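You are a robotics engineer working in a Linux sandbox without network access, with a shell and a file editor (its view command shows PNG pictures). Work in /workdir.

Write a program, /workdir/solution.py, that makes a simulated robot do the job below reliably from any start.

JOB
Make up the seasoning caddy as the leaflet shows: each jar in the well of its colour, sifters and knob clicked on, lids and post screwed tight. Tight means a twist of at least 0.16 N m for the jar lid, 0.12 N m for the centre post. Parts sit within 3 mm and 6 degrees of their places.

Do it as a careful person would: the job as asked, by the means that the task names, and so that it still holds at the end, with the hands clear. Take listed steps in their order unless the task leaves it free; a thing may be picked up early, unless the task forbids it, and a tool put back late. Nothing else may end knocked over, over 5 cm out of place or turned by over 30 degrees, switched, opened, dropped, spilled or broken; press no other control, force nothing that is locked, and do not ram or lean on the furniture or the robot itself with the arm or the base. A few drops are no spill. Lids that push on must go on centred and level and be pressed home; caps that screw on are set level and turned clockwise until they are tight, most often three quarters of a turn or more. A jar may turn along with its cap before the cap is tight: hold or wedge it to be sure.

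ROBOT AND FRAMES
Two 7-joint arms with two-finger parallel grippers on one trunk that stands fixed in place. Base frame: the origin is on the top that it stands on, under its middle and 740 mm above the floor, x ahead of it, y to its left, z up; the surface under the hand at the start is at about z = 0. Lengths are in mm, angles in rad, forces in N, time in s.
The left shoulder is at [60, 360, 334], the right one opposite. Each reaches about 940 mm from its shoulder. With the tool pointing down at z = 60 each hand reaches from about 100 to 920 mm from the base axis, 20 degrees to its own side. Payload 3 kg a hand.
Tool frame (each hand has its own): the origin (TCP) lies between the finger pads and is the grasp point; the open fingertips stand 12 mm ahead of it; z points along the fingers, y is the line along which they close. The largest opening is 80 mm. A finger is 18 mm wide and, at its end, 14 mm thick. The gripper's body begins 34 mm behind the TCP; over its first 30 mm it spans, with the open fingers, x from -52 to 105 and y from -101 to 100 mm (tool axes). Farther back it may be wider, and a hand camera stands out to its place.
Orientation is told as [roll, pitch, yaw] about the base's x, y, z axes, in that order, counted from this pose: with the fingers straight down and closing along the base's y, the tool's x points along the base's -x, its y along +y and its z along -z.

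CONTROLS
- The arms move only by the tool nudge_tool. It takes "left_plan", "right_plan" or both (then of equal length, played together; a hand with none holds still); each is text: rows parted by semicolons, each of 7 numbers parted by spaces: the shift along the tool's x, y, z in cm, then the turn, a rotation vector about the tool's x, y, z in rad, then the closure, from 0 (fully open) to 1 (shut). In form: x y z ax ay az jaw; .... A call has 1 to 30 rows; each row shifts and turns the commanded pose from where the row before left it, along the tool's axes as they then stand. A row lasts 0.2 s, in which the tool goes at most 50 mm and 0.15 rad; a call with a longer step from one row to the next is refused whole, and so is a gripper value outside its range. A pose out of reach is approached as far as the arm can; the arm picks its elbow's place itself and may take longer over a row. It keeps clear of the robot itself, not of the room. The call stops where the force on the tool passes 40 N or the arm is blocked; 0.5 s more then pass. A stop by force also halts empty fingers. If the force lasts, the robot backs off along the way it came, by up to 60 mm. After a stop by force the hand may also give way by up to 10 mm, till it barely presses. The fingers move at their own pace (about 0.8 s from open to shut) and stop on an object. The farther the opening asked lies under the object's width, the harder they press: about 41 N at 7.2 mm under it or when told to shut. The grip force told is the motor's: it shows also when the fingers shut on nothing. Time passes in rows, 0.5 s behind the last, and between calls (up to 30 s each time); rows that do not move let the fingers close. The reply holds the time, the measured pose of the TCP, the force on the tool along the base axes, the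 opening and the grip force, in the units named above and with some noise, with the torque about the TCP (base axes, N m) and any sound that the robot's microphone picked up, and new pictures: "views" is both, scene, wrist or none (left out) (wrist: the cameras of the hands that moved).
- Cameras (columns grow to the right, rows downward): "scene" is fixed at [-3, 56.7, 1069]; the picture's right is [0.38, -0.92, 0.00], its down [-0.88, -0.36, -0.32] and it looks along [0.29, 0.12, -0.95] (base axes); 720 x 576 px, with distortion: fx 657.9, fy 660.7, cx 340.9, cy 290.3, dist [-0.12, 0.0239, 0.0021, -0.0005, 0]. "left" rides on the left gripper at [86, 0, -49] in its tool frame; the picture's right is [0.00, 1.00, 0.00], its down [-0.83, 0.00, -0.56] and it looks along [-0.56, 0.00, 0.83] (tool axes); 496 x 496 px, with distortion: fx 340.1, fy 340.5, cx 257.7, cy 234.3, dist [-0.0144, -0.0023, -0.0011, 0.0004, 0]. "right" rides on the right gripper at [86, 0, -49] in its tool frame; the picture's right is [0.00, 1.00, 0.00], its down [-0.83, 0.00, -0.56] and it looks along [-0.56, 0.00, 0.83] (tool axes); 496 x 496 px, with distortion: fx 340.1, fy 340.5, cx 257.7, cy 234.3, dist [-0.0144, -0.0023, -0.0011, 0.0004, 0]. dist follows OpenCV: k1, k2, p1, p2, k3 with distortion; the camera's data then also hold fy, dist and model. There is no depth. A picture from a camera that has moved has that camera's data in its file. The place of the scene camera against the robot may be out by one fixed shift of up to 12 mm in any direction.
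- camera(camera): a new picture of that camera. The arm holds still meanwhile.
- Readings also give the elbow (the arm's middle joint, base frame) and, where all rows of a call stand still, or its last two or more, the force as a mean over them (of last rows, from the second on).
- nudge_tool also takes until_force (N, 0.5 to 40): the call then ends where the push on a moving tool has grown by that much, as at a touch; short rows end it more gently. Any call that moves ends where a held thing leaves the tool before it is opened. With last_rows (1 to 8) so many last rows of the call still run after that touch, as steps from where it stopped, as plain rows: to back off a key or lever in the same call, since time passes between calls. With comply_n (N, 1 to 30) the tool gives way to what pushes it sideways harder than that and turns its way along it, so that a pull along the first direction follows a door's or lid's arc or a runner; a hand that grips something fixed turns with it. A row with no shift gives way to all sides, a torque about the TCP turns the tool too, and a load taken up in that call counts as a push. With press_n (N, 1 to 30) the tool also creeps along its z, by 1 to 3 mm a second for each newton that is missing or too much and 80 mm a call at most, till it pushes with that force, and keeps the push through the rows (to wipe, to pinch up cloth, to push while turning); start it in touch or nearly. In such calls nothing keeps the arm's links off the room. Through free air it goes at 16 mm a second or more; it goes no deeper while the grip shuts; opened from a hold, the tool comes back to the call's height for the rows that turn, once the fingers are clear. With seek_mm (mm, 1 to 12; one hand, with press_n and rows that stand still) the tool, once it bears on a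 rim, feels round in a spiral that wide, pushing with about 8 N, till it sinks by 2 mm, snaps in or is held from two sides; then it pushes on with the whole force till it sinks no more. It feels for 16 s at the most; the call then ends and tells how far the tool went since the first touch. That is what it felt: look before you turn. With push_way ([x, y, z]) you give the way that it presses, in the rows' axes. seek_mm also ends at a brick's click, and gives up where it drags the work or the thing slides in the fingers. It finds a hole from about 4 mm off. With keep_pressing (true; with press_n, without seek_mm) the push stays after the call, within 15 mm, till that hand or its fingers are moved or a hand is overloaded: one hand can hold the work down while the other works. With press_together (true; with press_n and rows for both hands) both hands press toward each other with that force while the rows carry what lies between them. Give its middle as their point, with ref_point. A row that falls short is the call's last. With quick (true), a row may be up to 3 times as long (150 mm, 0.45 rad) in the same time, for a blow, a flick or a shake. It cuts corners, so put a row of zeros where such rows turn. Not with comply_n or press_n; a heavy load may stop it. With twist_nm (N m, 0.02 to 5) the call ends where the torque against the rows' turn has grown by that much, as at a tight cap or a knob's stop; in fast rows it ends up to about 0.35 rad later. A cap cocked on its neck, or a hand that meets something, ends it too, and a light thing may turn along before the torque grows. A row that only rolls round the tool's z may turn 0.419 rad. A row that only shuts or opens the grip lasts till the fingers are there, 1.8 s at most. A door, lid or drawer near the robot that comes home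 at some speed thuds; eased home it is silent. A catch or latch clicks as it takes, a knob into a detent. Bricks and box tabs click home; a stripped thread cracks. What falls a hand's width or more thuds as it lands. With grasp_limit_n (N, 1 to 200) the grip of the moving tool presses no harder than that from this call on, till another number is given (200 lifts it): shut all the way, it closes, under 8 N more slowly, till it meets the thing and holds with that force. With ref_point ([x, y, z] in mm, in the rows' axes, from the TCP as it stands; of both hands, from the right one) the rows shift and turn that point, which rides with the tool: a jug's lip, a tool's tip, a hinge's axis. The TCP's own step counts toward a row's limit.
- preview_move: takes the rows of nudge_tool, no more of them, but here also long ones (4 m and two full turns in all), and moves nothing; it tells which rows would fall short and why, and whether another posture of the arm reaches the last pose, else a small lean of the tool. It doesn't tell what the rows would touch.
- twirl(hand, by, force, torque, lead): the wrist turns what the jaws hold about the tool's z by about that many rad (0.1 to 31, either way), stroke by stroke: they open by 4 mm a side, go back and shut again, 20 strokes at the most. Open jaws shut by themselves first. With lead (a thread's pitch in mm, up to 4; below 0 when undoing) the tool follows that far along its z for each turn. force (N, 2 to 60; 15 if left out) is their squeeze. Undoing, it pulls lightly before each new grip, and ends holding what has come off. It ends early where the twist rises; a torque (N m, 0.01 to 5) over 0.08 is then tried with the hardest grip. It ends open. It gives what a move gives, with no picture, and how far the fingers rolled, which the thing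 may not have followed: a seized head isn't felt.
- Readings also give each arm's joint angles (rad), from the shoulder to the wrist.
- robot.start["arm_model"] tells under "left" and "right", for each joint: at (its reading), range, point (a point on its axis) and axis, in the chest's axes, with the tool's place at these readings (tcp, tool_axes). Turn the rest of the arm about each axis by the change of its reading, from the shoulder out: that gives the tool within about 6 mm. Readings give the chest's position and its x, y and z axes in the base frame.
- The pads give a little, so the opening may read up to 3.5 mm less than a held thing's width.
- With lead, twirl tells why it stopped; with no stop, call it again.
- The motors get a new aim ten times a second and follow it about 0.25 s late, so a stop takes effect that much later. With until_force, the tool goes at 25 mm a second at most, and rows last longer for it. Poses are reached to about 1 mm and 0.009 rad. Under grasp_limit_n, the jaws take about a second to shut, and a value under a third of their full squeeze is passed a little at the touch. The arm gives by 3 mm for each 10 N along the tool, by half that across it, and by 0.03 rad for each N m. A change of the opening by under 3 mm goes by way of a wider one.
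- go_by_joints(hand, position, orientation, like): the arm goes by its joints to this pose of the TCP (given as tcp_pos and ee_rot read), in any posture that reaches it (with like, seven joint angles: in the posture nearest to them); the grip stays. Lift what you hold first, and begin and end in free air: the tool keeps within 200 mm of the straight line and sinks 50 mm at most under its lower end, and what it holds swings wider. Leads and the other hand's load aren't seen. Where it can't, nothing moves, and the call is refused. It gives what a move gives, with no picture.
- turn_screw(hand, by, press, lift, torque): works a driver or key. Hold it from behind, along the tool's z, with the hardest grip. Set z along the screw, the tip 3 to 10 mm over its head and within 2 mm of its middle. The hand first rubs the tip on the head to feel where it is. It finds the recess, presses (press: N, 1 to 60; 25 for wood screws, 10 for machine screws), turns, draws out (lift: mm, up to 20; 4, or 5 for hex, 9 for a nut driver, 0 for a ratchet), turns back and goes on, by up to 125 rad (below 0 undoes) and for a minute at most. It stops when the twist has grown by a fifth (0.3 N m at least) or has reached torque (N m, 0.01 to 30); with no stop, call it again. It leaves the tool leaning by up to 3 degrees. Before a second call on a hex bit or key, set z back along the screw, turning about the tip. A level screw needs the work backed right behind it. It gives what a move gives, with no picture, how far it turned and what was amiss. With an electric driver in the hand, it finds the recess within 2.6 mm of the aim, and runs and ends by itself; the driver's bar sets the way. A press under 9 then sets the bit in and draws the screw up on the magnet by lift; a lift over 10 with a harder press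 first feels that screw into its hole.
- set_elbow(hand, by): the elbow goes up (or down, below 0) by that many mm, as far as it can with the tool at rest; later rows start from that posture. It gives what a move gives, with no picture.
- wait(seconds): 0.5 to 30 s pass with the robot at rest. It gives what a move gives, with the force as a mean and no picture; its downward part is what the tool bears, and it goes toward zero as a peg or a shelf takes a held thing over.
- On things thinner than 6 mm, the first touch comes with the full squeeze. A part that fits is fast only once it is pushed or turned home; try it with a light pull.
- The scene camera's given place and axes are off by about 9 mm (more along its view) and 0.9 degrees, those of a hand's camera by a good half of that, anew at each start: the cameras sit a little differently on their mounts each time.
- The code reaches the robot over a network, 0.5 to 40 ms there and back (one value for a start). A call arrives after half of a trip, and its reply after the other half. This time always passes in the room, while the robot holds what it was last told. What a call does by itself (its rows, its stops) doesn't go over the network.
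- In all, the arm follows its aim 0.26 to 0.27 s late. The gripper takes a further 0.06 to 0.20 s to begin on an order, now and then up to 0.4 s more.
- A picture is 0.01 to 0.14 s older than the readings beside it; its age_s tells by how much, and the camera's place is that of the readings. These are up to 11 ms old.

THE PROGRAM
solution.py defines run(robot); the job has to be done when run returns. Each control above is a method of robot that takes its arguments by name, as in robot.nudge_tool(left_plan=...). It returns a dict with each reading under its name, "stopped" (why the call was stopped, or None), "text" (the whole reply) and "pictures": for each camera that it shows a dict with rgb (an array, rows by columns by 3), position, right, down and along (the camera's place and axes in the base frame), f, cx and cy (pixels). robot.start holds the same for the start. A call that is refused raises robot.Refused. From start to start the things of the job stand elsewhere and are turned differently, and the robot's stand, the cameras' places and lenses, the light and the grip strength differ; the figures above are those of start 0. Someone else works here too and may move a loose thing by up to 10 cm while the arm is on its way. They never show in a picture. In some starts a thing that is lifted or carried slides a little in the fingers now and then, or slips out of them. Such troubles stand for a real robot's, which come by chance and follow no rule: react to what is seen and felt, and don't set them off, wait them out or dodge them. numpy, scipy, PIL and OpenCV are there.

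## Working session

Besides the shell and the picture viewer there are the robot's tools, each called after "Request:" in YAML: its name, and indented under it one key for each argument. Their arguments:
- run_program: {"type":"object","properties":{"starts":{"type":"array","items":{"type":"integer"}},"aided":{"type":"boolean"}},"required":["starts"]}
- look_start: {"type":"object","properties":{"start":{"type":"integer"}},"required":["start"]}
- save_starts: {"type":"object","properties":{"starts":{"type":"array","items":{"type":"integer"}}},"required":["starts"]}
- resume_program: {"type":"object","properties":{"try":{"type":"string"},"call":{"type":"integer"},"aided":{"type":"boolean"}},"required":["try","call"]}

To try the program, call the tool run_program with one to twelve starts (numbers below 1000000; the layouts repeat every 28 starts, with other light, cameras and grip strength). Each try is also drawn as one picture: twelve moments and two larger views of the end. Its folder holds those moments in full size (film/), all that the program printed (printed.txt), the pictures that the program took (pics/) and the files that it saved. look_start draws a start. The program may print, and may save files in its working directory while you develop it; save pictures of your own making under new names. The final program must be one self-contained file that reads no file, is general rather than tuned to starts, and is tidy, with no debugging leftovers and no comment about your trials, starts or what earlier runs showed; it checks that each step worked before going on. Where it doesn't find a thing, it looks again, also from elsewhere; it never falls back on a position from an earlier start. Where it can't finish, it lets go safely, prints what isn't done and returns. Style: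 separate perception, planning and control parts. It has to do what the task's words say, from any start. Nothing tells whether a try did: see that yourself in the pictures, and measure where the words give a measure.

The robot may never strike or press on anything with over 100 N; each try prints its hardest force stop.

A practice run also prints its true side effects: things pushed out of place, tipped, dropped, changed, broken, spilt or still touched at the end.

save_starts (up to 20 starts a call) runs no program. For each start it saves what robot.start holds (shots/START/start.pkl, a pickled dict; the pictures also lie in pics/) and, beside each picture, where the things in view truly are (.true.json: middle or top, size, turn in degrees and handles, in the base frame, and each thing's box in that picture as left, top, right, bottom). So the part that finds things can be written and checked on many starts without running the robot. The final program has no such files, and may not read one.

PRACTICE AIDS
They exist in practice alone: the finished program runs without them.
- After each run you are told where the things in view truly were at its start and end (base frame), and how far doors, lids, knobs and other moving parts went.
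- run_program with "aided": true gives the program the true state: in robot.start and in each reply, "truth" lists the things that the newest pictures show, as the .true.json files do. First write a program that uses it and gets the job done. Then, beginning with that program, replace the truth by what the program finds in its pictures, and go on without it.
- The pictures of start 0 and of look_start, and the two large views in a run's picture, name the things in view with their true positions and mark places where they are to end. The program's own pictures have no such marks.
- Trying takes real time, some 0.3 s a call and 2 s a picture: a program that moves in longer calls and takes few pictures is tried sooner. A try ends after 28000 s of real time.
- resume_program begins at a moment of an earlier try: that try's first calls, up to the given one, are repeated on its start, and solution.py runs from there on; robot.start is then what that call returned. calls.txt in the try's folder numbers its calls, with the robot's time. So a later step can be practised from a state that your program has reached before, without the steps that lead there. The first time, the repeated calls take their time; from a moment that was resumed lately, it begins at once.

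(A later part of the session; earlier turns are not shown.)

```bash
cd /workdir; cat src/s3_arm.py src/s4_look.py src/s5_rig.py
```

```text
# ======================================================================================================
# Planning: the arms and the room that they move in
# ======================================================================================================

JOINT_RANGE = np.array([[-2.862, 2.862], [-1.727, 1.727], [-2.862, 2.862], [0.105, 3.036],
                        [-2.862, 2.862], [-0.575, 3.124], [-3.647, 2.076]])
UPPER_ARM, FOREARM, WRIST = np.array([[82.5, 0, 316], [-82.5, 0, 384], [-88, 0, 207]])
SHOULDER = {"left": np.array([60.0, 360, 334]), "right": np.array([60.0, -360, 334])}

# Balls (x, y, z, radius) that fill each link in its own frame, and the hand in the tool frame.
LINK_BALLS = [np.array(balls, float) for balls in (
    [(0, -80, 0, 55), (0, -30, 0, 58), (0, 0, -120, 60), (0, 0, -180, 60), (0, -35, -65, 58)],
    [(0, 30, 0, 58), (0, 80, 0, 55), (0, 35, 65, 58), (0, 0, 120, 58), (0, 0, 170, 57)],
    [(0, 0, 216, 58), (25, 15, 262, 55), (82, 60, 316, 54), (82, 20, 316, 54)],
    [(0, -20, 0, 54), (0, -60, 0, 54), (-82, 0, 100, 57), (-55, -18, 40, 56), (-82, 0, 55, 55)],
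    [(0, 30, 0, 48), (0, 82, 0, 48), (0, 0, -225, 55), (0, 45, -180, 42), (0, 78, -135, 32),
     (0, 88, -95, 30), (0, 92, -55, 32)],
    [(0, -9, 0, 48), (-45, 0, 0, 45), (-88, 0, -38, 45), (-88, 0, 0, 45), (-88, 0, 35, 45),
     (-88, 0, 75, 45)])]
LINK_OF_BALL = np.concatenate([[link] * len(balls) for link, balls in enumerate(LINK_BALLS)])
HAND_BALLS = np.concatenate([
    grid([0], np.linspace(-76, 76, 7), [-76], [28]),                    # body
    grid([-14, 14], np.linspace(-90, 90, 13), [-45], [11]),             # its front edges
    grid([-38, 38], [-22, 0, 22], [-58, -85], [15]),                    # camera bracket
    grid([0], [-62, 62], [-125], [28]),                                 # grip on the last link
    [(93, 0, -64, 19), (66, 0, -76, 13), (55, 0, -125, 28)]])           # camera and its stalk
FINGER_BALLS = np.concatenate([grid([-4, 4], [5, 9], [7], [5]), grid([-2, 2], [8], [-3], [8]),
                               [(0, 10, -14, 10), (0, 13, -26, 13)]])


def hand_balls(opening):
    finger = FINGER_BALLS + [0, opening / 2, 0, 0]
    return np.concatenate([HAND_BALLS, finger, finger * [1, -1, 1, 1]])


def carry_balls(pose, balls):
    centres = place(pose, balls[:, :3])
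    return np.concatenate([centres, np.broadcast_to(balls[:, 3:], centres.shape[:-1] + (1,))], -1)


def ball_gap(first, second):
    """Smallest distance between two sets of balls, for each entry of their leading axes."""
    apart = length(first[..., :, None, :3] - second[..., None, :, :3])
    return (apart - first[..., :, None, 3] - second[..., None, :, 3]).min((-1, -2))


def joint_margin(joints):
    return np.minimum(joints - JOINT_RANGE[:, 0], JOINT_RANGE[:, 1] - joints)


def awkwardness(joints):
    """Cost of a posture: joints near their ends, a swung-out elbow, a twisted or stretched arm."""
    near_end = np.maximum(0, 0.3 - joint_margin(joints)) ** 2 @ [20, 20, 20, 8, 20, 20, 20]
    stretched = 12 * np.maximum(0, 1.05 - joints[..., 3]) ** 2
    return near_end + stretched + 0.6 * abs(joints[..., 2]) + 0.25 * joints[..., 4] ** 2


class Arm:
    """Kinematics of one arm.  All methods take stacks of postures or poses."""

    def __init__(self, hand):
        self.hand = hand
        self.shoulder = SHOULDER[hand]
        self.sign = np.array([1, 1, 1, 1, 1, 1, 1] if hand == "right" else [-1, 1, -1, 1, -1, 1, -1])

    def frames(self, joints):
        angles = joints * self.sign
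        frame, frames = shift(self.shoulder), []
        for index, offset in enumerate([None, None, None, UPPER_ARM, FOREARM, None, WRIST]):
            if offset is not None:
                frame = frame @ shift(offset)
            frame = frame @ (rot_y if index % 2 else rot_z)(angles[..., index])
            frames.append(frame)
        return frames

    def tool(self, joints):
        return self.frames(joints)[-1]

    def balls(self, joints):
        """The balls of the links, and the tool's pose."""
        frames = self.frames(joints)
        return np.concatenate([carry_balls(f, b) for f, b in zip(frames, LINK_BALLS)], -2), frames[-1]

    def follow(self, joints, tools):
        """The postures that the robot's own least-motion control takes along a row of tool poses."""
        path = []
        for target in tools:
            for _ in range(3):
                frames = np.array(self.frames(joints))
                tool = frames[-1]
                axes = frames[np.arange(7), :3, [2, 1, 2, 1, 2, 1, 2]] * self.sign[:, None]
                jacobian = np.hstack([np.cross(axes, tool[:3, 3] - frames[:, :3, 3]) / 1000, axes]).T
                error = np.r_[(target[:3, 3] - tool[:3, 3]) / 1000, untwist(target @ inverse(tool))[3:]]
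                joints = joints + jacobian.T @ np.linalg.solve(jacobian @ jacobian.T + 1e-5 * np.eye(6), error)
            if length(error[:3]) > 5e-4 or joint_margin(joints).min() < 0.02:
                break
            path.append(joints)
        return np.array(path).reshape(-1, 7)

    def postures(self, tools, samples=64):
        """Postures that reach the tool poses, as the pose's index and the joint angles of each."""
        last = np.linspace(*JOINT_RANGE[6], samples + 2)[1:-1] * self.sign[6]
        wrist = tools[:, None, :3, :3] @ rot_z(-last)[:, :3, :3]
        reach = tools[:, None, :3, 3] - wrist @ WRIST - self.shoulder
        upper, fore = length(UPPER_ARM), length(FOREARM)
        bend = ((reach ** 2).sum(-1) - upper ** 2 - fore ** 2) / (2 * upper * fore)
        index, sample = np.nonzero(abs(bend) < 1)
        wrist, reach, t7 = wrist[index, sample], reach[index, sample], last[sample]
        t4 = np.arctan2(82.5, 316) + np.arctan2(82.5, 384) + np.arccos(bend[index, sample])
        from_forearm = FOREARM + rot_y(-t4)[:, :3, :3] @ UPPER_ARM
        from_wrist = np.einsum("nji,nj->ni", wrist, reach)
        sine = -from_wrist[:, 1] / from_forearm[:, 0]
        roll = np.arcsin(np.clip(sine, -1, 1))
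        found = []
        for t5 in (roll, wrap(np.pi - roll)):
            t6 = (np.arctan2(from_forearm[:, 0] * np.cos(t5), from_forearm[:, 2])
                  - np.arctan2(from_wrist[:, 0], from_wrist[:, 2]))
            t6 = wrap(t6 - 1.27) + 1.27
            arm = wrist @ (rot_y(-t6) @ rot_z(-t5) @ rot_y(-t4))[:, :3, :3]
            t1, t3 = np.arctan2(arm[:, 1, 2], arm[:, 0, 2]), np.arctan2(arm[:, 2, 1], -arm[:, 2, 0])
            t2 = np.arccos(np.clip(arm[:, 2, 2], -1, 1))
            found += [np.stack([t1, t2, t3, t4, t5, t6, t7], 1),
                      np.stack([wrap(t1 + np.pi), -t2, wrap(t3 + np.pi), t4, t5, t6, t7], 1)]
        joints = np.concatenate(found) * self.sign
        good = np.tile(abs(sine) <= 1, 4) & (joint_margin(joints).min(1) > 0.04)
        return np.tile(index, 4)[good], joints[good]


ARMS = {hand: Arm(hand) for hand in HANDS}


def other_hand(hand):
    return HANDS[1 - HANDS.index(hand)]


def stand_points():
    """Points on the robot's fixed parts: the feet of the arms, and the mast with its bracket."""
    angle = np.linspace(0, TURN, 80, endpoint=False)
    cos, sin = np.cos(angle), np.sin(angle)
    points = []
    for z in np.arange(0, 141, 10):
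        front, back, side = (np.interp(z, [10, 20, 70, 140], sizes)
                             for sizes in ([74, 68, 63, 58], [156, 135, 125, 60], [84, 72, 66, 58]))
        ring = np.c_[np.where(cos > 0, front, back) * cos, side * sin * (1 + 0.35 * np.maximum(0, -cos)), 0 * cos]
        points += [ring + [*shoulder[:2], z] for shoulder in SHOULDER.values()]
    for z in np.arange(0, 1000, 10):
        radius = 54 if z < 80 else 24
        points.append(np.c_[radius * cos - 0.28 * max(0, z - 100), radius * sin, z + 0 * cos][::4])
    points.append(grid(np.arange(-140, 85, 8), np.arange(-30, 31, 10), [80, 95, 110]))
    return np.concatenate(points)


STAND = stand_points()


class Room:
    """Everything that one arm must keep off: table, walls, things, the robot itself."""

    FAR = 45.0

    def __init__(self, hand, points, walls, other_joints):
        self.arm = ARMS[hand]
        self.things = cKDTree(np.concatenate([points, [[0, 0, -1e4]]]), balanced_tree=False)
        self.stand = cKDTree(STAND, balanced_tree=False)
        self.walls = walls
        self.other = None
        if other_joints is not None:
            links, tool = ARMS[other_hand(hand)].balls(other_joints)
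            self.other = np.concatenate([links, carry_balls(tool, hand_balls(80)[::3] + [0, 0, 0, 8])])

    def _gaps(self, tree, balls):
        apart, _ = tree.query(balls[..., :3], distance_upper_bound=self.FAR + balls[..., 3].max())
        return apart - balls[..., 3]

    def gap(self, balls):
        """Free distance around each set of balls, the table top left aside; the robot gets more room."""
        back, left, right = self.walls
        x, y, _, radius = np.moveaxis(balls, -1, 0)
        walls = np.minimum(back - x, np.minimum(left - y, y - right)) - radius - 10
        gaps = np.minimum(self._gaps(self.things, balls), self._gaps(self.stand, balls) - 8)
        return np.minimum(np.minimum(gaps, walls).min(-1), self.FAR)

    def hand_gap(self, tools, opening):
        balls = carry_balls(tools, hand_balls(opening))
        above_table = (balls[..., 2] - balls[..., 3])[..., :len(HAND_BALLS)].min(-1)
        return np.minimum(self.gap(balls), above_table)

    def arm_gap(self, joints, load=None):
        """Free distance around the links, and between the arm, its hand and the rest of the robot."""
        links, tool = self.arm.balls(joints)
        hand = HAND_BALLS[::2] if load is None else np.concatenate([HAND_BALLS[::2], load])
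        hand = carry_balls(tool, np.concatenate([hand, HAND_BALLS[-3:-2], [(0, 45, 0, 12), (0, -45, 0, 12)]]))
        moving, outer = links[..., LINK_OF_BALL >= 2, :], links[..., LINK_OF_BALL >= 4, :]
        gaps = [self.gap(moving) - 12, (moving[..., 2] - moving[..., 3]).min(-1) - 20,
                ball_gap(np.concatenate([outer, hand], -2), links[..., LINK_OF_BALL <= 1, :]) - 12,
                ball_gap(hand, links[..., (LINK_OF_BALL >= 2) & (LINK_OF_BALL <= 4), :]) + 12]
        if self.other is not None:
            gaps.append(ball_gap(np.concatenate([moving, hand], -2), self.other) - 35)
        return np.min(gaps, 0)

    def best_postures(self, tools, near=None, tries=3):
        """For each tool pose the least awkward posture with free links: its cost (inf if none), its angles."""
        costs, chosen = np.full(len(tools), np.inf), np.zeros((len(tools), 7))
        index, joints = self.arm.postures(tools)
        cost = awkwardness(joints)
        if near is not None:
            cost = cost + 0.5 * abs(joints - near).max(1)
        for _ in range(tries):
            if not len(index):
                break
            order = np.lexsort((cost, index))
            first = order[np.r_[True, np.diff(index[order]) > 0]]
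            gap = self.arm_gap(joints[first])
            free = first[gap > 0]
            costs[index[free]] = cost[free] + np.maximum(0, 20 - gap[gap > 0]) / 20
            chosen[index] = np.where(np.isinf(costs[index])[:, None], 0, chosen[index])
            chosen[index[first]] = joints[first]
            keep = np.isinf(costs[index]) & (abs(joints - chosen[index]).max(1) > 0.35)
            index, joints, cost = index[keep], joints[keep], cost[keep]
        return costs, chosen

    def sight(self, eyes, target, skip):
        """Whether nothing stands between each eye and the target; `skip` mm round the target don't count."""
        reach = length(eyes - target)[:, None]
        along = skip + (reach - skip) * np.linspace(0, 1, 24)
        points = target + unit(eyes - target)[:, None] * along[..., None]
        balls = np.concatenate([points, np.zeros(along.shape + (1,))], -1)
        columns = np.min([length(points[..., :2] - s[:2]).min(1) for s in SHOULDER.values()], 0)
        return (self._gaps(self.things, balls).min(1) > 10) & (self._gaps(self.stand, balls).min(1) > 10) & (
            columns > 75)


class Route:
    """Finds a way through joint space that rises clear of loose things and keeps off all that is known."""

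    CRUISE = 135.0

    def __init__(self, room, start, goal, opening, load, rng):
        self.room, self.opening, self.load, self.rng = room, opening, load, rng
        self.ends = np.array([start, goal])
        self.end_tools = room.arm.tool(self.ends)
        self.end_gaps, self.end_heights = self._measure(self.ends)[:2]

    def _measure(self, joints):
        tools = self.room.arm.tool(joints)
        hand = hand_balls(self.opening)
        balls = carry_balls(tools, hand if self.load is None else np.concatenate([hand, self.load]))
        gaps = np.minimum(self.room.gap(balls), self.room.arm_gap(joints, self.load) + 15)
        return gaps, (balls[..., 2] - balls[..., 3]).min(-1), tools

    def _free(self, joints, margin, slope):
        """Whether each posture is free.  Near the two ends less room will do, as they have less."""
        gaps, heights, tools = self._measure(joints)
        offsets = tools[:, None, :3, 3] - self.end_tools[:, :3, 3]
        gap_needed = (np.minimum(self.end_gaps, 8) - 2.5 + 0.01 * margin * length(offsets)).min(1)
        height_needed = (self.end_heights - 8 + slope * np.maximum(0, length(offsets[..., :2]) - 15)).min(1)
        return (gaps > np.minimum(gap_needed, margin)) & (heights > np.minimum(height_needed, self.CRUISE))

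    def _leg_free(self, first, second, margin, slope):
        steps = int(abs(second - first) @ [24, 24, 14, 18, 10, 10, 5]) + 3
        return self._free(np.linspace(first, second, steps)[1:-1], margin, slope).all()

    def _above(self, end):
        """Postures straight above one end of the way."""
        rise = np.arange(1, 9) * 35.0
        joints = self.room.arm.follow(self.ends[end], shift(rise[:, None] * UP) @ self.end_tools[end])
        enough = np.searchsorted(rise, self.CRUISE + 10 - self.end_heights[end])
        return [joints[i] for i in sorted({min(i, len(joints) - 1) for i in (enough, enough + 2, 7)}) if i >= 0]

    def _random(self, count):
        mix = self.rng.uniform(0, 1, (count, 1))
        joints = self.ends[0] * mix + self.ends[1] * (1 - mix)
        joints += self.rng.normal([0, -0.4, 0, -0.35, 0, 0.3, 0], [0.4, 0.3, 0.25, 0.3, 0.3, 0.3, 0.4], (count, 7))
        return np.clip(joints, JOINT_RANGE[:, 0] + 0.1, JOINT_RANGE[:, 1] - 0.1)

    def _search(self, nodes, margin, slope):
        """Shortest way from the first node to the second; legs are checked only when they are needed."""
        cost = abs(nodes[:, None] - nodes).max(-1) + 0.4
        queue, reached = [(0.0, 0.0, 0, 0)], {}
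        while queue:
            _, so_far, node, before = heapq.heappop(queue)
            if node in reached or node and not self._leg_free(nodes[before], nodes[node], margin, slope):
                continue
            reached[node] = reached.get(before, []) + [nodes[node]]
            if node == 1:
                return reached[node]
            for after in set(range(len(nodes))) - set(reached):
                total = so_far + cost[node, after]
                heapq.heappush(queue, (total + (after != 1) * cost[after, 1], total, after, node))
        return None

    def find(self, direct=True):
        """The postures to go through, the start included, or None."""
        above = self._above(0) + self._above(1)
        for count, margin, slope in ((0, 20, 1.2), (24, 16, 0.8), (60, 10, 0.2))[0 if direct else 1:]:
            extra = np.array(above + list(self._random(count))).reshape(-1, 7)
            nodes = np.concatenate([self.ends, extra[self._free(extra, margin, slope)] if len(extra) else extra])
            way = self._search(nodes, margin, slope)
            if way:
                return way
        return None


def plan_look(room, mount, target, distance, near, opening, seen_from=(), pitches=(0, 0.3, 0.6, 0.9, 1.2),
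              floor=60.0, steep=0.3):
    """Postures (best first, with costs) from which the hand's camera shows the target, if possible anew."""
    yaw, pitch = grid(np.arange(24) * TURN / 24, pitches).T
    turn = rot_z(yaw) @ rot_y(pitch) @ TOOL_DOWN
    ray = (turn @ mount)[:, :3, :3] @ unit(np.array([0, -0.06, 1]))
    eyes = target - distance * ray
    tools = shift(eyes - (turn @ mount)[:, :3, 3]) @ turn
    lowest = carry_balls(tools, hand_balls(opening)) @ [0, 0, 1, -1]
    usable = np.flatnonzero((lowest.min(1) > floor) & (room.hand_gap(tools, opening) > 22)
                            & room.sight(eyes, target, 62))
    cost, joints = room.best_postures(tools[usable], near)
    cost += steep * np.arccos(-ray[usable, 2])
    for eye in seen_from:
        cost += 6 * np.maximum(0, 0.8 - np.arccos(np.clip(ray[usable] @ unit(target - eye), -1, 1)))
    return [(cost[i], joints[i]) for i in np.argsort(cost)[:4] if np.isfinite(cost[i])]


def plan_rest(room, near):
    """Postures in which an arm is out of the other's way: high, drawn in, turned to its own side."""
    side = np.sign(room.arm.shoulder[1])
    bearing = side * np.radians(np.arange(80, -21, -10))
    tools = shift(room.arm.shoulder * [1, 1, 0]) @ rot_z(bearing) @ shift([340, 0, 470]) @ TOOL_DOWN
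    cost, joints = room.best_postures(tools)
    free = np.isfinite(cost) & (room.hand_gap(tools, 80) > 30)
    return list(joints[free][:3])


# ======================================================================================================
# Control
# ======================================================================================================

class Rig:
    """The robot's controls, with its latest readings."""

    def __init__(self, robot):
        self.robot = robot
        self.state = robot.start
        self.jaw = {hand: min(max(1 - self.opening(hand) / 80, 0), 1) for hand in HANDS}
        self.sounds = []

    def tool(self, hand):
        return pose_from_reading(self.state[hand + "_tcp_pos"], self.state[hand + "_ee_rot"])

    def joints(self, hand):
        return np.array(self.state[hand + "_joint angles"])

    def opening(self, hand):
        return self.state[hand + "_opening"]

    def _call(self, control, **arguments):
        try:
            reply = getattr(self.robot, control)(**arguments)
        except self.robot.Refused as refusal:
            raise Trouble(f"{control} was refused: {refusal}") from None
        if "left_tcp_pos" in reply:
            self.state = reply
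        if reply.get("heard"):
            self.sounds.append(str(reply["heard"]))
        return reply

    def picture(self, hand):
        return self._call("camera", camera=hand)["pictures"][hand]

    def glide(self, hand, joints, tool=None):
        """Goes by the joints to a posture, or to a tool pose in the posture nearest to it."""
        tool = ARMS[hand].tool(joints) if tool is None else tool
        reply = self._call("go_by_joints", hand=hand, position=tool[:3, 3].tolist(),
                           orientation=angles_of(tool).tolist(), like=np.asarray(joints).tolist())
        if reply["stopped"] or length(self.tool(hand)[:3, 3] - tool[:3, 3]) > 6:
            raise Trouble(f"the {hand} arm did not arrive: {reply['stopped']}")

    def travel(self, hand, way):
        """Goes through a row of postures, in legs short enough to be taken straight."""
        for first, second in zip(way, way[1:]):
            legs = int(abs(second - first)[:6].max() / 1.1) + 1
            for joints in np.linspace(first, second, legs + 1)[1:]:
                self.glide(hand, joints)

    def nudge(self, hand, steps, **options):
        """Plays steps (poses relative to the tool); tells whether the call was stopped early."""
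        rows = [[*(untwist(step) / [10, 10, 10, 1, 1, 1]), self.jaw[hand]] for step in steps]
        plan = "; ".join(" ".join(f"{number:.5f}" for number in row) for row in rows)
        reply = self._call("nudge_tool", **{hand + "_plan": plan}, **options)
        if "out of reach" in reply["text"]:
            raise Trouble(f"the {hand} arm fell short")
        return bool(reply["stopped"])

    def slide(self, hand, offset, step=25.0, **options):
        """Shifts the tool by an offset given in base axes."""
        rows = min(int(length(np.asarray(offset)) / step) + 1, 30)
        return self.nudge(hand, [shift(self.tool(hand)[:3, :3].T @ offset / rows)] * rows, **options)

    def set_opening(self, hand, opening, **options):
        self.jaw[hand] = min(max(1 - opening / 80, 0), 1)
        self.nudge(hand, [np.eye(4)], **options)
```

```bash
cd /workdir; for f in lib p0 p1 p5 p7 p8 collect mont; do echo "#### $f"; cat dev/$f.py; done
```

```text
#### lib
import sys,glob,pickle,os,time,json
_src=''.join(open(f).read() for f in sorted(glob.glob('/workdir/src/s*.py')))
open('/tmp/sol_mod.py','w').write(_src)
exec(compile(_src,'/tmp/sol_mod.py','exec'))
np.set_printoptions(precision=2,suppress=True,linewidth=170)
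def load(path):
    d=pickle.load(open(path,'rb'))
    for v in d['views']:
        p=v['pic']
        if 'png' in p:p['rgb']=cv2.imdecode(p.pop('png'),1)
    return d
def sheet(ims,out,cols=4,sc=1.0,labels=None):
    ims=[cv2.resize(np.ascontiguousarray(i[...,::-1]),None,fx=sc,fy=sc,interpolation=cv2.INTER_AREA if sc<1 else cv2.INTER_CUBIC) for i in ims]
    H=max(i.shape[0] for i in ims);W=max(i.shape[1] for i in ims);rows=(len(ims)+cols-1)//cols
    M=np.zeros((rows*H,cols*W,3),np.uint8)
    for k,i in enumerate(ims):
        if labels:cv2.putText(i,str(labels[k]),(4,14),0,0.45,(0,255,255),1)
        M[k//cols*H:k//cols*H+i.shape[0],k%cols*W:k%cols*W+i.shape[1]]=i
    cv2.imwrite(out,M,[1,90])
#### p0
from dev.lib import *
NAME={'paprika jar':'red jar','turmeric jar':'yellow jar','oregano jar':'green jar','garlic jar':'purple jar','pepper jar':'blue jar','sifter':'sifter','jar lid':'lid','centre post':'post','carrying knob':'knob','caddy base':'caddy'}
FILES={int(f.split('start')[1].split('/')[0]):f for f in glob.glob('/workdir/runs/01[12]_*/data.pkl')}
def setup(s):
    d=load(FILES[s]);cams={};V=[]
    for v in d['views']:
        h=v['hand']
        if h not in cams:cams[h]=Camera(inverse(v['tool'])@given_pose(v['pic']))
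        w=View(v['pic'],cams[h]);w.tag=v['tag'];w.hand=h;w.tool=v['tool']
        w.fixed_depth=w.depth_with(carry_balls(v['tool'],hand_balls(80)[len(HAND_BALLS):]+[0,0,0,2]))
        V.append(w)
    return d,cams,V
def truth_parts(d):
    P=[]
    for t in d['truth']:
        if t['name'] not in NAME:continue
        n=NAME[t['name']]
        if n not in('sifter','lid') and any(p.name==n for p in P):continue
        if sum(p.name==n for p in P)>=5:continue
        H=40 if n=='caddy' else SHAPES[n].height
        p=Part(n,shift(np.array(t['centre'])-[0,0,H/2])@rot_z(np.radians(t['yaw']-(90 if n=='caddy' else 0))));p.t=t;P.append(p)
    return P
def draw(view,parts,sc=1,crop=None,dots=True):
    im=cv2.resize(np.uint8(255*(view.rgb/255)**0.7),None,fx=sc,fy=sc,interpolation=cv2.INTER_CUBIC)
    for p in parts:
        a,b=visible_edges(p.shape,p.pose,view,view.fixed_depth)
        for u in view.pixels((a+b)/2)[0]:cv2.circle(im,tuple(np.round(((u+.5)*sc-.5)*8).astype(int)),8 if sc>2 else 4,(0,255,255),-1,cv2.LINE_AA,3)
    if crop:
        c=(view.pixels(place(inverse(view.pose),parts[0].middle[None]))[0][0]*sc).astype(int);im=np.pad(im,((crop,crop),(crop,crop),(0,0)))[c[1]:c[1]+2*crop,c[0]:c[0]+2*crop]
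    return im
FLAT=np.diag([3,3,.3,0,0,.1]);FREE=np.diag([5,5,5,.2,.2,.2])
def near(p,V,far=330):
    return [v for v in V if v.tag not in('start',) and length(v.pose[:3,3]-p.middle)<far and v.shows(place(inverse(v.pose),p.middle[None]),v.fixed_depth)[1][0]]
def calibrated(s):
    d,cams,V=setup(s);align_cameras([v for v in V if v.tag in('start','side','survey')],list(cams.values()))
    P=truth_parts(d);use=[p for p in P if not p.t['tilt'] and p.kind in('caddy','sifter','lid')]
    e0=[c.error.copy() for c in cams.values()]
    sup=fit_edges({p:[(v,v.fixed_depth) for v in near(p,V,600)] for p in use},{p:FLAT for p in use},cams.values(),(5,4,3,2,2,2))
    return d,cams,V,P,sup,e0
if __name__=='__main__':
  for s in(0,8,22):
    t=time.time();d,cams,V,P,sup,e0=calibrated(s)
    for c,e in zip(cams.values(),e0):print(e*[1,1,1,500,500,500],c.error*[1,1,1,500,500,500])
    for p in sup:print(p.name,p.middle-p.t['centre'],round(sup[p],2),end='; ')
    print(time.time()-t)
#### p1
from dev.p0 import *
ims=[]
def lying(p,vs):
    best=None
    for yaw in np.radians(p.t['yaw'])+np.arange(4)*np.pi/2:
        q=Part(p.name,shift(p.t['centre'])@rot_z(yaw)@rot_y(np.pi/2)@shift([0,0,-p.shape.height/2]))
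        s=fit_edges({q:[(v,v.fixed_depth) for v in vs]},{q:np.diag([3,3,1,.03,.03,.05])})[q]
        if best is None or s>best[0]:best=(s,q)
    p.pose=best[1].pose
def fitall(s):
    d,cams,V,P,sup,e0=calibrated(s)
    for p in P:
        vs=near(p,V);p.views=vs;p.sup=0
        if not vs:continue
        if p.t['tilt']>60:
            if p.t['tilt']>120:p.pose=shift(p.t['centre'])@rot_x(np.pi)@shift([0,0,-p.shape.height/2])
            else:lying(p,vs)
        p.sup=fit_edges({p:[(v,v.fixed_depth) for v in vs]},{p:FREE if 0<p.t['tilt']<60 else np.diag([3,3,.3,0,0,.1])},(),(6,5,4,3,2,2))[p]
    return d,cams,V,P
if __name__=='__main__':
  for s,names,sc,cr in((8,['yellow jar','green jar'],3,260),(22,['post'],3,260),(22,['knob','lid','sifter'],5,260)):
    d,cams,V,P=fitall(s)
    for n in names:
        p=[p for p in P if p.name==n][0];print(n,p.middle-p.t['centre'],p.sup)
        vs=[v for v in p.views if v.tag.endswith(str(p.t['centre']))]
        for v in vs[:2]:ims.append(cv2.resize(draw(v,[p],sc,cr+(70 if sc==3 else 0)),(480,480),interpolation=cv2.INTER_AREA))
  sheet(ims,'dev/m.jpg',4)
#### p5
from dev.p0 import *
_,POSES=pickle.load(open('dev/colours.pkl','rb'))
def known(s):
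    d,cams,V=setup(s);P=[]
    for h,c in cams.items():c.error=POSES[s][1][h]
    for n,pose,sup,t in POSES[s][0]:p=Part(n,pose);p.sup=sup;p.t=t;P.append(p)
    if s in(6,13):V=V[:16]
    return d,cams,V,P
if __name__=='__main__':
  MATERIALS['wood']=(-57,0.42);S={}
  def samp(v,F,pts,depth):
    px,ok=v.shows(place(inverse(v.pose),pts),depth);px=np.round(px[ok]/2).astype(int);return F[px[:,1],px[:,0]]
  for s in FILES:
    d,cams,V,P=known(s)
    for c in cams.values():c.cast=colour_cast([v for v in V if v.camera is c and v.tag in('side','survey')]);print(c.cast,end='')
    y0=[p for p in P if p.name=='caddy'][0].pose[1,3]
    pts=np.concatenate([p.cloud() for p in P]);tree=cKDTree(pts[:,:2])
    g=grid(np.arange(140,450,6),np.arange(y0-500,y0+560,6),[0]);g=g[tree.query(g[:,:2])[0]>8]
    dy=abs(g[:,1]-y0);dx=abs(g[:,0]-310)
    fl={'wood':g[(dx>135)|(dy>480)],'teal':g[(dx<85)&(abs(dy-295)<130)&(g[:,1]<y0)]+[0,0,8],'beige':g[(dx<85)&(abs(dy-295)<130)&(g[:,1]>y0)]+[0,0,8]}
    allb=np.concatenate([carry_balls(p.pose,p.shape.balls()) for p in P]+[np.c_[STAND[::9],np.full(len(STAND[::9]),25)]])
    for v in V[2:]:
        F=colour_features(v);D=v.depth_with(allb)
        for k,q in fl.items():S.setdefault(k,[]).append(samp(v,F,q[::3],D))
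        for p in P:
            if p.sup<.55 or length(p.middle-v.pose[:3,3])>600:continue
            sh=p.shape;W=place(p.pose,sh.points);f=(unit(sh.areas@p.pose[:3,:3].T)*unit(v.pose[:3,3]-W)).sum(1)*length(sh.areas)
            keep=np.random.rand(len(f))<f/60
            if not v.shows(place(inverse(v.pose),p.middle[None]),v.fixed_depth)[1][0]:continue
            D2=v.depth_with(np.concatenate([carry_balls(q.pose,q.shape.balls()) for q in P if q is not p and q.name!='caddy']))
            for m in set(sh.materials):S.setdefault(str(m),[]).append(samp(v,F,W[keep&(sh.materials==m)],D2))
  S={k:np.concatenate(v) for k,v in S.items()};pickle.dump(S,open('dev/S.pkl','wb'));print()
  for k in sorted(S):
    x=S[k]
    if 'well' in k:x=x[length(x[:,:2]-[.25,-.4])>.25]
    m=np.median(x,0);e=unit(m[:2]);a=x[:,:2]@e;b=x[:,:2]@[-e[1],e[0]];sd=lambda y:np.diff(np.percentile(y,[16,84]))[0]/2
    print(f'"{k}": ({np.degrees(np.arctan2(m[1],m[0])):.0f}, {length(m[:2]):.2f}, {sd(a):.2f}, {sd(b):.3f}, {m[2]:.2f}, {sd(x[:,2]):.2f}),',len(x))
#### p7
from dev.p0 import *
FM=np.array([(0,9,5,10),(0,10,-6,12),(0,12,-16,12),(0,17,-25,12),(0,26,-32,13)],float)
def survey(s):
    d,cams,V=setup(s);V=[v for v in V if v.tag in('start','side','survey')]
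    sb=np.c_[STAND[::7],np.full(len(STAND[::7]),12)];col=np.concatenate([grid([60],[y],np.arange(60,380,40),[64]) for y in(360,-360)])
    for v in V:v.fixed_depth=np.minimum(v.fixed_depth,v.depth_with(np.r_[sb,col]))
    for c in cams.values():c.cast=colour_cast([v for v in V if v.camera is c])
    align_cameras(V,list(cams.values()));return d,cams,V
if __name__=='__main__':
  ims=[]
  for s in sorted(FILES):
    d,cams,V=survey(s);t=time.time();T=TableMap()
    for v in V:T.add(v,v.fixed_depth)
    ex=T.extent();L=find_leaflets(V,ex,np.random.default_rng(0));y0=[t for t in d['truth'] if 'caddy base'==t['name']][0]['centre'][1]
    print(s,y0,np.array(ex)-[0,y0,y0],[(int(p[0,3]),int(p[1,3]-y0),round(float(np.degrees(np.arctan2(p[1,0],p[0,0]))))) for p in L],round(time.time()-t,1))
    im=np.array([(200,150,90),(220,220,190),(40,150,150),(0,0,0)],np.uint8)[T.floors()];im[T.boards()]//=np.array([1,2,1],np.uint8);im=cv2.resize(im,None,fx=2,fy=2,interpolation=0)
    for p in L:
        for x,y,z in leaflet_points(p)[::3]:im[int((x+144)/4),int((y+1204)/4)%im.shape[1]]=(255,0,0)
    ims.append(im[::-1,::-1])
  sheet(ims,'dev/m.jpg',3,1,sorted(FILES))
#### p8
from dev.p7 import *
import sys
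rng=np.random.default_rng(0)
for s in map(int,sys.argv[1:]):
    d,cams,V=survey(s);t=time.time();T=TableMap()
    for v in V:T.add(v,v.fixed_depth)
    ex=T.extent();L=find_leaflets(V,ex,rng)
    lp=np.concatenate([leaflet_points(p) for p in L])
    for v in V:v.fixed_depth=v.depth_with(np.c_[lp,np.full(len(lp),8)])
    xs,ys=np.arange(-30,ex[0]-20,6),np.arange(ex[2]+20,ex[1]-10,6);cells=grid(xs,ys).reshape(len(xs),-1,2)
    TP=truth_parts(d);S=[(v,v.fixed_depth) for v in V];print('==',s,ex,round(time.time()-t,1))
    for name in SHAPES:
        out=[]
        for spot in likely_places(name,S,cells,NEEDED[name]+4):
            g,p=identify(name,spot,S,rng)
            if p is None:continue
            m=[q for q in TP if length(q.middle[:2]-p.middle[:2])<25]
            tag='T' if m and m[0].name==name else m[0].name[:4] if m else str(p.middle[:2].astype(int))
            if tag=='T':tag+='%.0f/%d:%d'%(length(m[0].middle[:2]-p.middle[:2]),np.degrees(lean(p.pose)),m[0].t['tilt'])
            if tag[0]=='T' or g>-.1:out.append(f'{tag} {p.debug[0]:.2f} {p.debug[1]:.2f}')
        print(name,sum(q.name==name for q in TP),' | '.join(out).replace('0.','.'))
    print(round(time.time()-t,1))
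#### collect
import pickle,time
class Rec:
    def __init__(s,robot):s.r=robot;s.start=robot.start;s.Refused=robot.Refused
    def __getattr__(s,n):return getattr(s.r,n)
def run(robot):
    rig=Rig(robot);rng=np.random.default_rng(0);V=[];truth={}
    def note(st):
        for t in st.get('truth',[]):
            if not any(k[0]==t['name'] and length(np.array(k[1])-t['centre'])<5 for k in truth):truth[(t['name'],tuple(t['centre']))]=t
    note(robot.start)
    mount={}
    for h in HANDS:
        p=robot.start['pictures'][h];c=shift(p['position']);c[:3,:3]=np.stack([p['right'],p['down'],p['along']],1);mount[h]=inverse(rig.tool(h))@c
    cad=[t for t in truth.values() if t['name']=='caddy base'];y0=cad[0]['centre'][1] if cad else 410
    walls=(800,y0+620,-2000)
    def points():
        P=[grid(np.arange(470,700,15),np.arange(y0-190,y0+310,15),[120,200,275]),grid(np.arange(450,700,15),np.arange(y0-1150,y0-600,15),[120,200,275]),grid(np.arange(100,450,15),np.arange(y0-1150,y0-620,15),[60,120])]
        P[0][:,2]=np.minimum(P[0][:,2],10+(P[0][:,0]-470)*2.2)
        for t in truth.values():
            s=np.array(t['size']);r=max(s[:2])/2*1.3 if not t['tilt'] else max(s)/2+8;z=t['foot_top_z'][1]
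            if 'board' in t['name']:continue
            if 'leaflet' in t['name']:continue
            if 'caddy' in t['name']:r=112
            g=grid(np.arange(-r,r+1,10),np.arange(-r,r+1,10),[z,z/2]);P.append(g[length(g[:,:2])<r]+[*t['centre'][:2],0])
        return np.concatenate(P)
    def room(h):return Room(h,points(),walls,rig.joints(other_hand(h)))
    def go(h,goals,cruise):
        for q in goals:
            r=Route(room(h),rig.joints(h),q,80,None,rng);r.CRUISE=cruise;w=r.find()
            if w is None:print('no route');continue
            try:rig.travel(h,w);return True
            except Trouble as e:print(str(e)[:70],q.round(2))
    active=[None]
    def use(h,cruise):
        o=other_hand(h)
        if active[0]!=h:go(o,plan_rest(room(o),None),cruise)
        active[0]=h
    def snap(h,tag):
        p=dict(rig.picture(h));note(rig.state);p['png']=cv2.imencode('.png',p.pop('rgb'))[1]
        V.append(dict(pic=p,hand=h,tool=rig.tool(h),opening=rig.opening(h),tag=tag))
    def look(h,P,d,tag,cruise=135,**k):
        use(h,cruise);t=time.time();pl=plan_look(room(h),mount[h],np.array(P,float),d,rig.joints(h),80,**k)
        if not pl:print('no look',h,P,tag);return
        if go(h,[q for c,q in pl],cruise):snap(h,tag);return V[-1]['pic']['position']
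    try:
        for h in HANDS:
            p=dict(robot.start['pictures'][h]);p['png']=cv2.imencode('.png',p.pop('rgb'))[1];V.append(dict(pic=p,hand=h,tool=rig.tool(h),opening=80,tag='start'))
        for h,s in(('right',-1),('left',1)):
            use(h,300);c,q=room(h).best_postures((shift([360,s*330,430])@rot_z(s*1.2)@TOOL_DOWN)[None]);go(h,q,300);snap(h,'side')
        for h,ys in(('left',[1000,750,500,250]),('right',[0,-250,-500,-750])):
            for i,y in enumerate(ys):
                if y>y0+600 or y<y0-900:continue
                for x in([170,450] if i%2 else[450,170]):look(h,[x,y,0],470,'survey',300,floor=300,steep=2.5)
        cad=[t for t in truth.values() if t['name']=='caddy base'][0]['centre']
        for h in('right','left'):
            seen=[]
            for d in(230,200,260):
                e=look(h,[cad[0],cad[1],28],d,'caddy',seen_from=seen)
                if e is not None:seen.append(e)
            for t in sorted(truth.values(),key=lambda t:t['centre'][1]):
                if not any(k in t['name'] for k in('jar','sifter','centre post','carrying')):continue
                if (t['centre'][1]>30)!=(h=='left'):continue
                seen=[]
                for k in range(2):
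                    e=look(h,t['centre'],200,t['name']+str(t['centre']),seen_from=seen)
                    if e is not None:seen.append(e)
    finally:
        pickle.dump(dict(views=V,truth=list(truth.values()),end=rig.state.get('truth')),open('data.pkl','wb'))
    print('done',rig.state['time'],len(V),len(truth))
#### mont
import sys,cv2,numpy as np
# usage: mont.py out cols scale files...
out=sys.argv[1];cols=int(sys.argv[2]);sc=float(sys.argv[3]);ims=[]
for f in sys.argv[4:]:
    im=cv2.imread(f)
    im=cv2.resize(im,None,fx=sc,fy=sc,interpolation=cv2.INTER_CUBIC if sc>1 else cv2.INTER_AREA)
    cv2.putText(im,f.split('/')[-1][:-4],(5,16),0,0.5,(0,255,255),1)
    ims.append(im)
H=max(i.shape[0] for i in ims);W=max(i.shape[1] for i in ims)
rows=(len(ims)+cols-1)//cols
M=np.zeros((rows*H,cols*W,3),np.uint8)
for k,i in enumerate(ims):
    M[k//cols*H:k//cols*H+i.shape[0],k%cols*W:k%cols*W+i.shape[1]]=i
cv2.imwrite(out,M,[1,92])
```

```bash
cd /workdir; ls runs; ls runs/012_start8; cat dev/ctl0.py; sed -n 1,40p runs/010_start17/calls.txt | cut -c1-250
```

```text
004_start0
005_start15
006_start19
007_start19
008_start1
008_start2
008_start3
008_start4
008_start5
008_start6
009_start17
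009_start19
009_start20
009_start3
010_start1
010_start17
010_start19
010_start9
011_start0
011_start10
011_start6
011_start7
012_start11
012_start13
012_start18
012_start21
012_start22
012_start27
012_start3
012_start8
calls.txt
data.pkl
film
film.png
pics
printed.txt
solution.py
import numpy as np,time,pickle
from kin import *
np.set_printoptions(precision=3,suppress=True,linewidth=170)
class C:
    def __init__(s,robot):
        s.r=robot;s.st=robot.start;s.log=[];s.cmd={}
        for h in['left','right']: s.sync(h)
        s.jaw={h:(0 if s.st[h+'_opening']>75 else 1) for h in s.cmd}
    def pose(s,h): return np.array(s.st[h+'_tcp_pos']),rot_of(s.st[h+'_ee_rot'])
    def q(s,h): return np.array(s.st[h+'_joint angles'])
    def sync(s,h): s.cmd[h]=s.pose(h)
    def rows(s,h,p,R,jaw,step=45,astep=0.14,hold=0):
        p0,Ra=s.cmd[h];rv=Rot.from_matrix(Ra.T@R).as_rotvec();p=np.array(p,float)
        n=int(max(np.linalg.norm(p-p0)/step,np.linalg.norm(rv)/astep))+1
        rows=[];Rc=Ra
        for i in range(n):
            rows.append([*(Rc.T@(p-p0)/n/10),*(rv/n),jaw]);Rc=Rc@Rot.from_rotvec(rv/n).as_matrix()
        rows+=[[0]*6+[jaw]]*hold
        return ';'.join(' '.join(f'{v:.5f}' for v in r) for r in rows)
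    def show(s,tag,h,res,dt=0):
        base=('time','left_','right_','chest')
        extra=[l for l in res['text'].split('\n') if not l.startswith(base) and 'joints allow' not in l and not l.startswith('pictures')]
        p,R=s.pose(h);pc,Rc=s.cmd[h]
        print(f"[{tag}] t={s.st['time']} real={dt:.1f} {h} p={p} e={np.array(s.st[h+'_ee_rot'])} err={p-pc} {Rot.from_matrix(R@Rc.T).as_rotvec()} F={s.st[h+'_contact_force']} T={s.st[h+'_torque']} op={s.st[h+'_opening']} gf={s.st[h+'_gripper_force']} q={s.q(h)} stopped={res['stopped']}",*extra,flush=True)
    def call(s,tag,h,name,**k):
        t=time.time()
        try: res=getattr(s.r,name)(**k)
        except s.r.Refused as e:
            print(f'[{tag}] REFUSED',e);return None
        s.log.append((tag,name,k,{a:b for a,b in res.items()}))
        if 'left_tcp_pos' in res: s.st=res
        s.dt=time.time()-t
        return res
    def move(s,h,p,R=None,jaw=None,step=45,astep=.14,hold=0,tag='move',**k):
        if R is None:R=s.cmd[h][1]
        R=np.array(R,float)
        if R.ndim==1:R=rot_of(R)
        if jaw is not None:s.jaw[h]=jaw
        res=s.call(tag,h,'nudge_tool',**{h+'_plan':s.rows(h,p,R,s.jaw[h],step,astep,hold)},**k)
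        if res is None:return None
        s.cmd[h]=(np.array(p,float),R);s.show(tag,h,res,s.dt)
        if res['stopped'] or 'out of reach' in res['text']: s.sync(h)
        return res
    def rel(s,h,d,**k): return s.move(h,s.cmd[h][0]+np.array(d),**k)
    def joints(s,h,p,e,like=None,tag='joints'):
        k=dict(hand=h,position=[float(x) for x in p],orientation=[float(x) for x in e])
        if like is not None:k['like']=[float(x) for x in like]
        res=s.call(tag,h,'go_by_joints',**k)
        if res is None:return None
        s.cmd[h]=(np.array(p,float),rot_of(e));s.show(tag,h,res,s.dt);return res
    def other(s,h,name,**k):
        res=s.call(name,h,name,**k)
        if res is not None:s.show(name,h,res,s.dt)
        return res
    def preview(s,h,p,e,tag='prev'):
        t=time.time()
        res=s.r.preview_move(**{h+'_plan':s.rows(h,p,rot_of(e),s.jaw[h],1e4,1e4)})
        print(f'[{tag}] {p} {e} {time.time()-t:.1f}',res['text'],flush=True);return res
    def truth(s,name):
        return [t for t in s.st['truth'] if name in t['name']]
    def save(s): pickle.dump(s.log,open('log.pkl','wb'))
    def exact(s,h,p,R=None,tol=.4,n=3,views='none',**k):
        p=np.array(p,float)
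        if R is None:R=s.cmd[h][1]
        R=np.array(R,float)
        if R.ndim==1:R=rot_of(R)
        s.move(h,p,R,hold=1,**k)
        for i in range(n):
            pm,Rm=s.pose(h)
            if np.linalg.norm(p-pm)<tol:break
            s.move(h,s.cmd[h][0]+(p-pm)*.8,hold=1,tag='  corr')
        if views!='none':s.call('pic',h,'camera',camera=h)
    def grip(s,h,jaw,**k): return s.move(h,s.cmd[h][0],jaw=jaw,tag='grip',**k)
    def T(s,name):
        for t in s.truth(name):print('   TRUTH',t)
def which(robot):
    p=np.r_[robot.start['left_tcp_pos'],robot.start['right_tcp_pos']]
    d=[]
    for s in range(28):
        st=pickle.load(open(f'/workdir/shots/{s}/start.pkl','rb'))
        d.append(np.linalg.norm(np.r_[st['left_tcp_pos'],st['right_tcp_pos']]-p))
    return int(np.argmin(d))
J=lambda w:1-w/80
def goto(c,h,p,e,tag='goto'):
    Q=Arm(h).ik(np.array(p,float),rot_of(e),360)
    m=np.minimum(Q-RANGE[:,0],RANGE[:,1]-Q).min(1)
    q=Q[np.argmin(abs(Q[:,2])+(abs(Q[:,0])>2)*3+(abs(Q[:,4])>1.5)*3+(m<.08)*2)]
    return c.joints(h,p,e,like=q,tag=tag)
def raw(c,h,pts,R=None,tag='raw',**k):
    p0,Ra=c.cmd[h];rows=[]
    for p in pts:
        rows.append([*(Ra.T@(np.array(p)-p0)/10),0,0,0,c.jaw[h]]);p0=np.array(p,float)
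    res=c.call(tag,h,'nudge_tool',**{h+'_plan':';'.join(' '.join(f'{v:.5f}' for v in r) for r in rows)},**k)
    c.cmd[h]=(p0,Ra);c.show(tag,h,res,c.dt)
1 2.7 s go_by_joints
2 3.9 s nudge_tool
3 4.8 s nudge_tool
4 6.0 s go_by_joints
5 7.2 s go_by_joints
6 8.4 s nudge_tool
7 9.7 s nudge_tool
8 12.8 s go_by_joints
9 15.5 s go_by_joints
10 17.9 s nudge_tool
11 23.5 s nudge_tool
12 24.9 s nudge_tool
13 26.9 s nudge_tool
14 27.8 s nudge_tool
15 33.4 s nudge_tool
16 34.9 s nudge_tool
17 36.8 s nudge_tool
18 37.9 s nudge_tool
19 43.5 s nudge_tool
20 44.4 s nudge_tool
21 46.4 s nudge_tool
22 47.3 s nudge_tool
23 52.9 s nudge_tool
24 53.8 s nudge_tool
25 55.8 s nudge_tool
26 56.7 s nudge_tool
27 62.3 s nudge_tool
28 63.6 s nudge_tool
29 65.7 s nudge_tool
30 66.6 s nudge_tool
31 67.8 s nudge_tool
32 68.9 s nudge_tool
33 70.0 s nudge_tool
34 71.2 s nudge_tool
35 72.3 s nudge_tool
36 73.5 s nudge_tool
37 74.4 s nudge_tool
38 76.8 s go_by_joints
39 79.7 s go_by_joints
40 79.7 s camera
```

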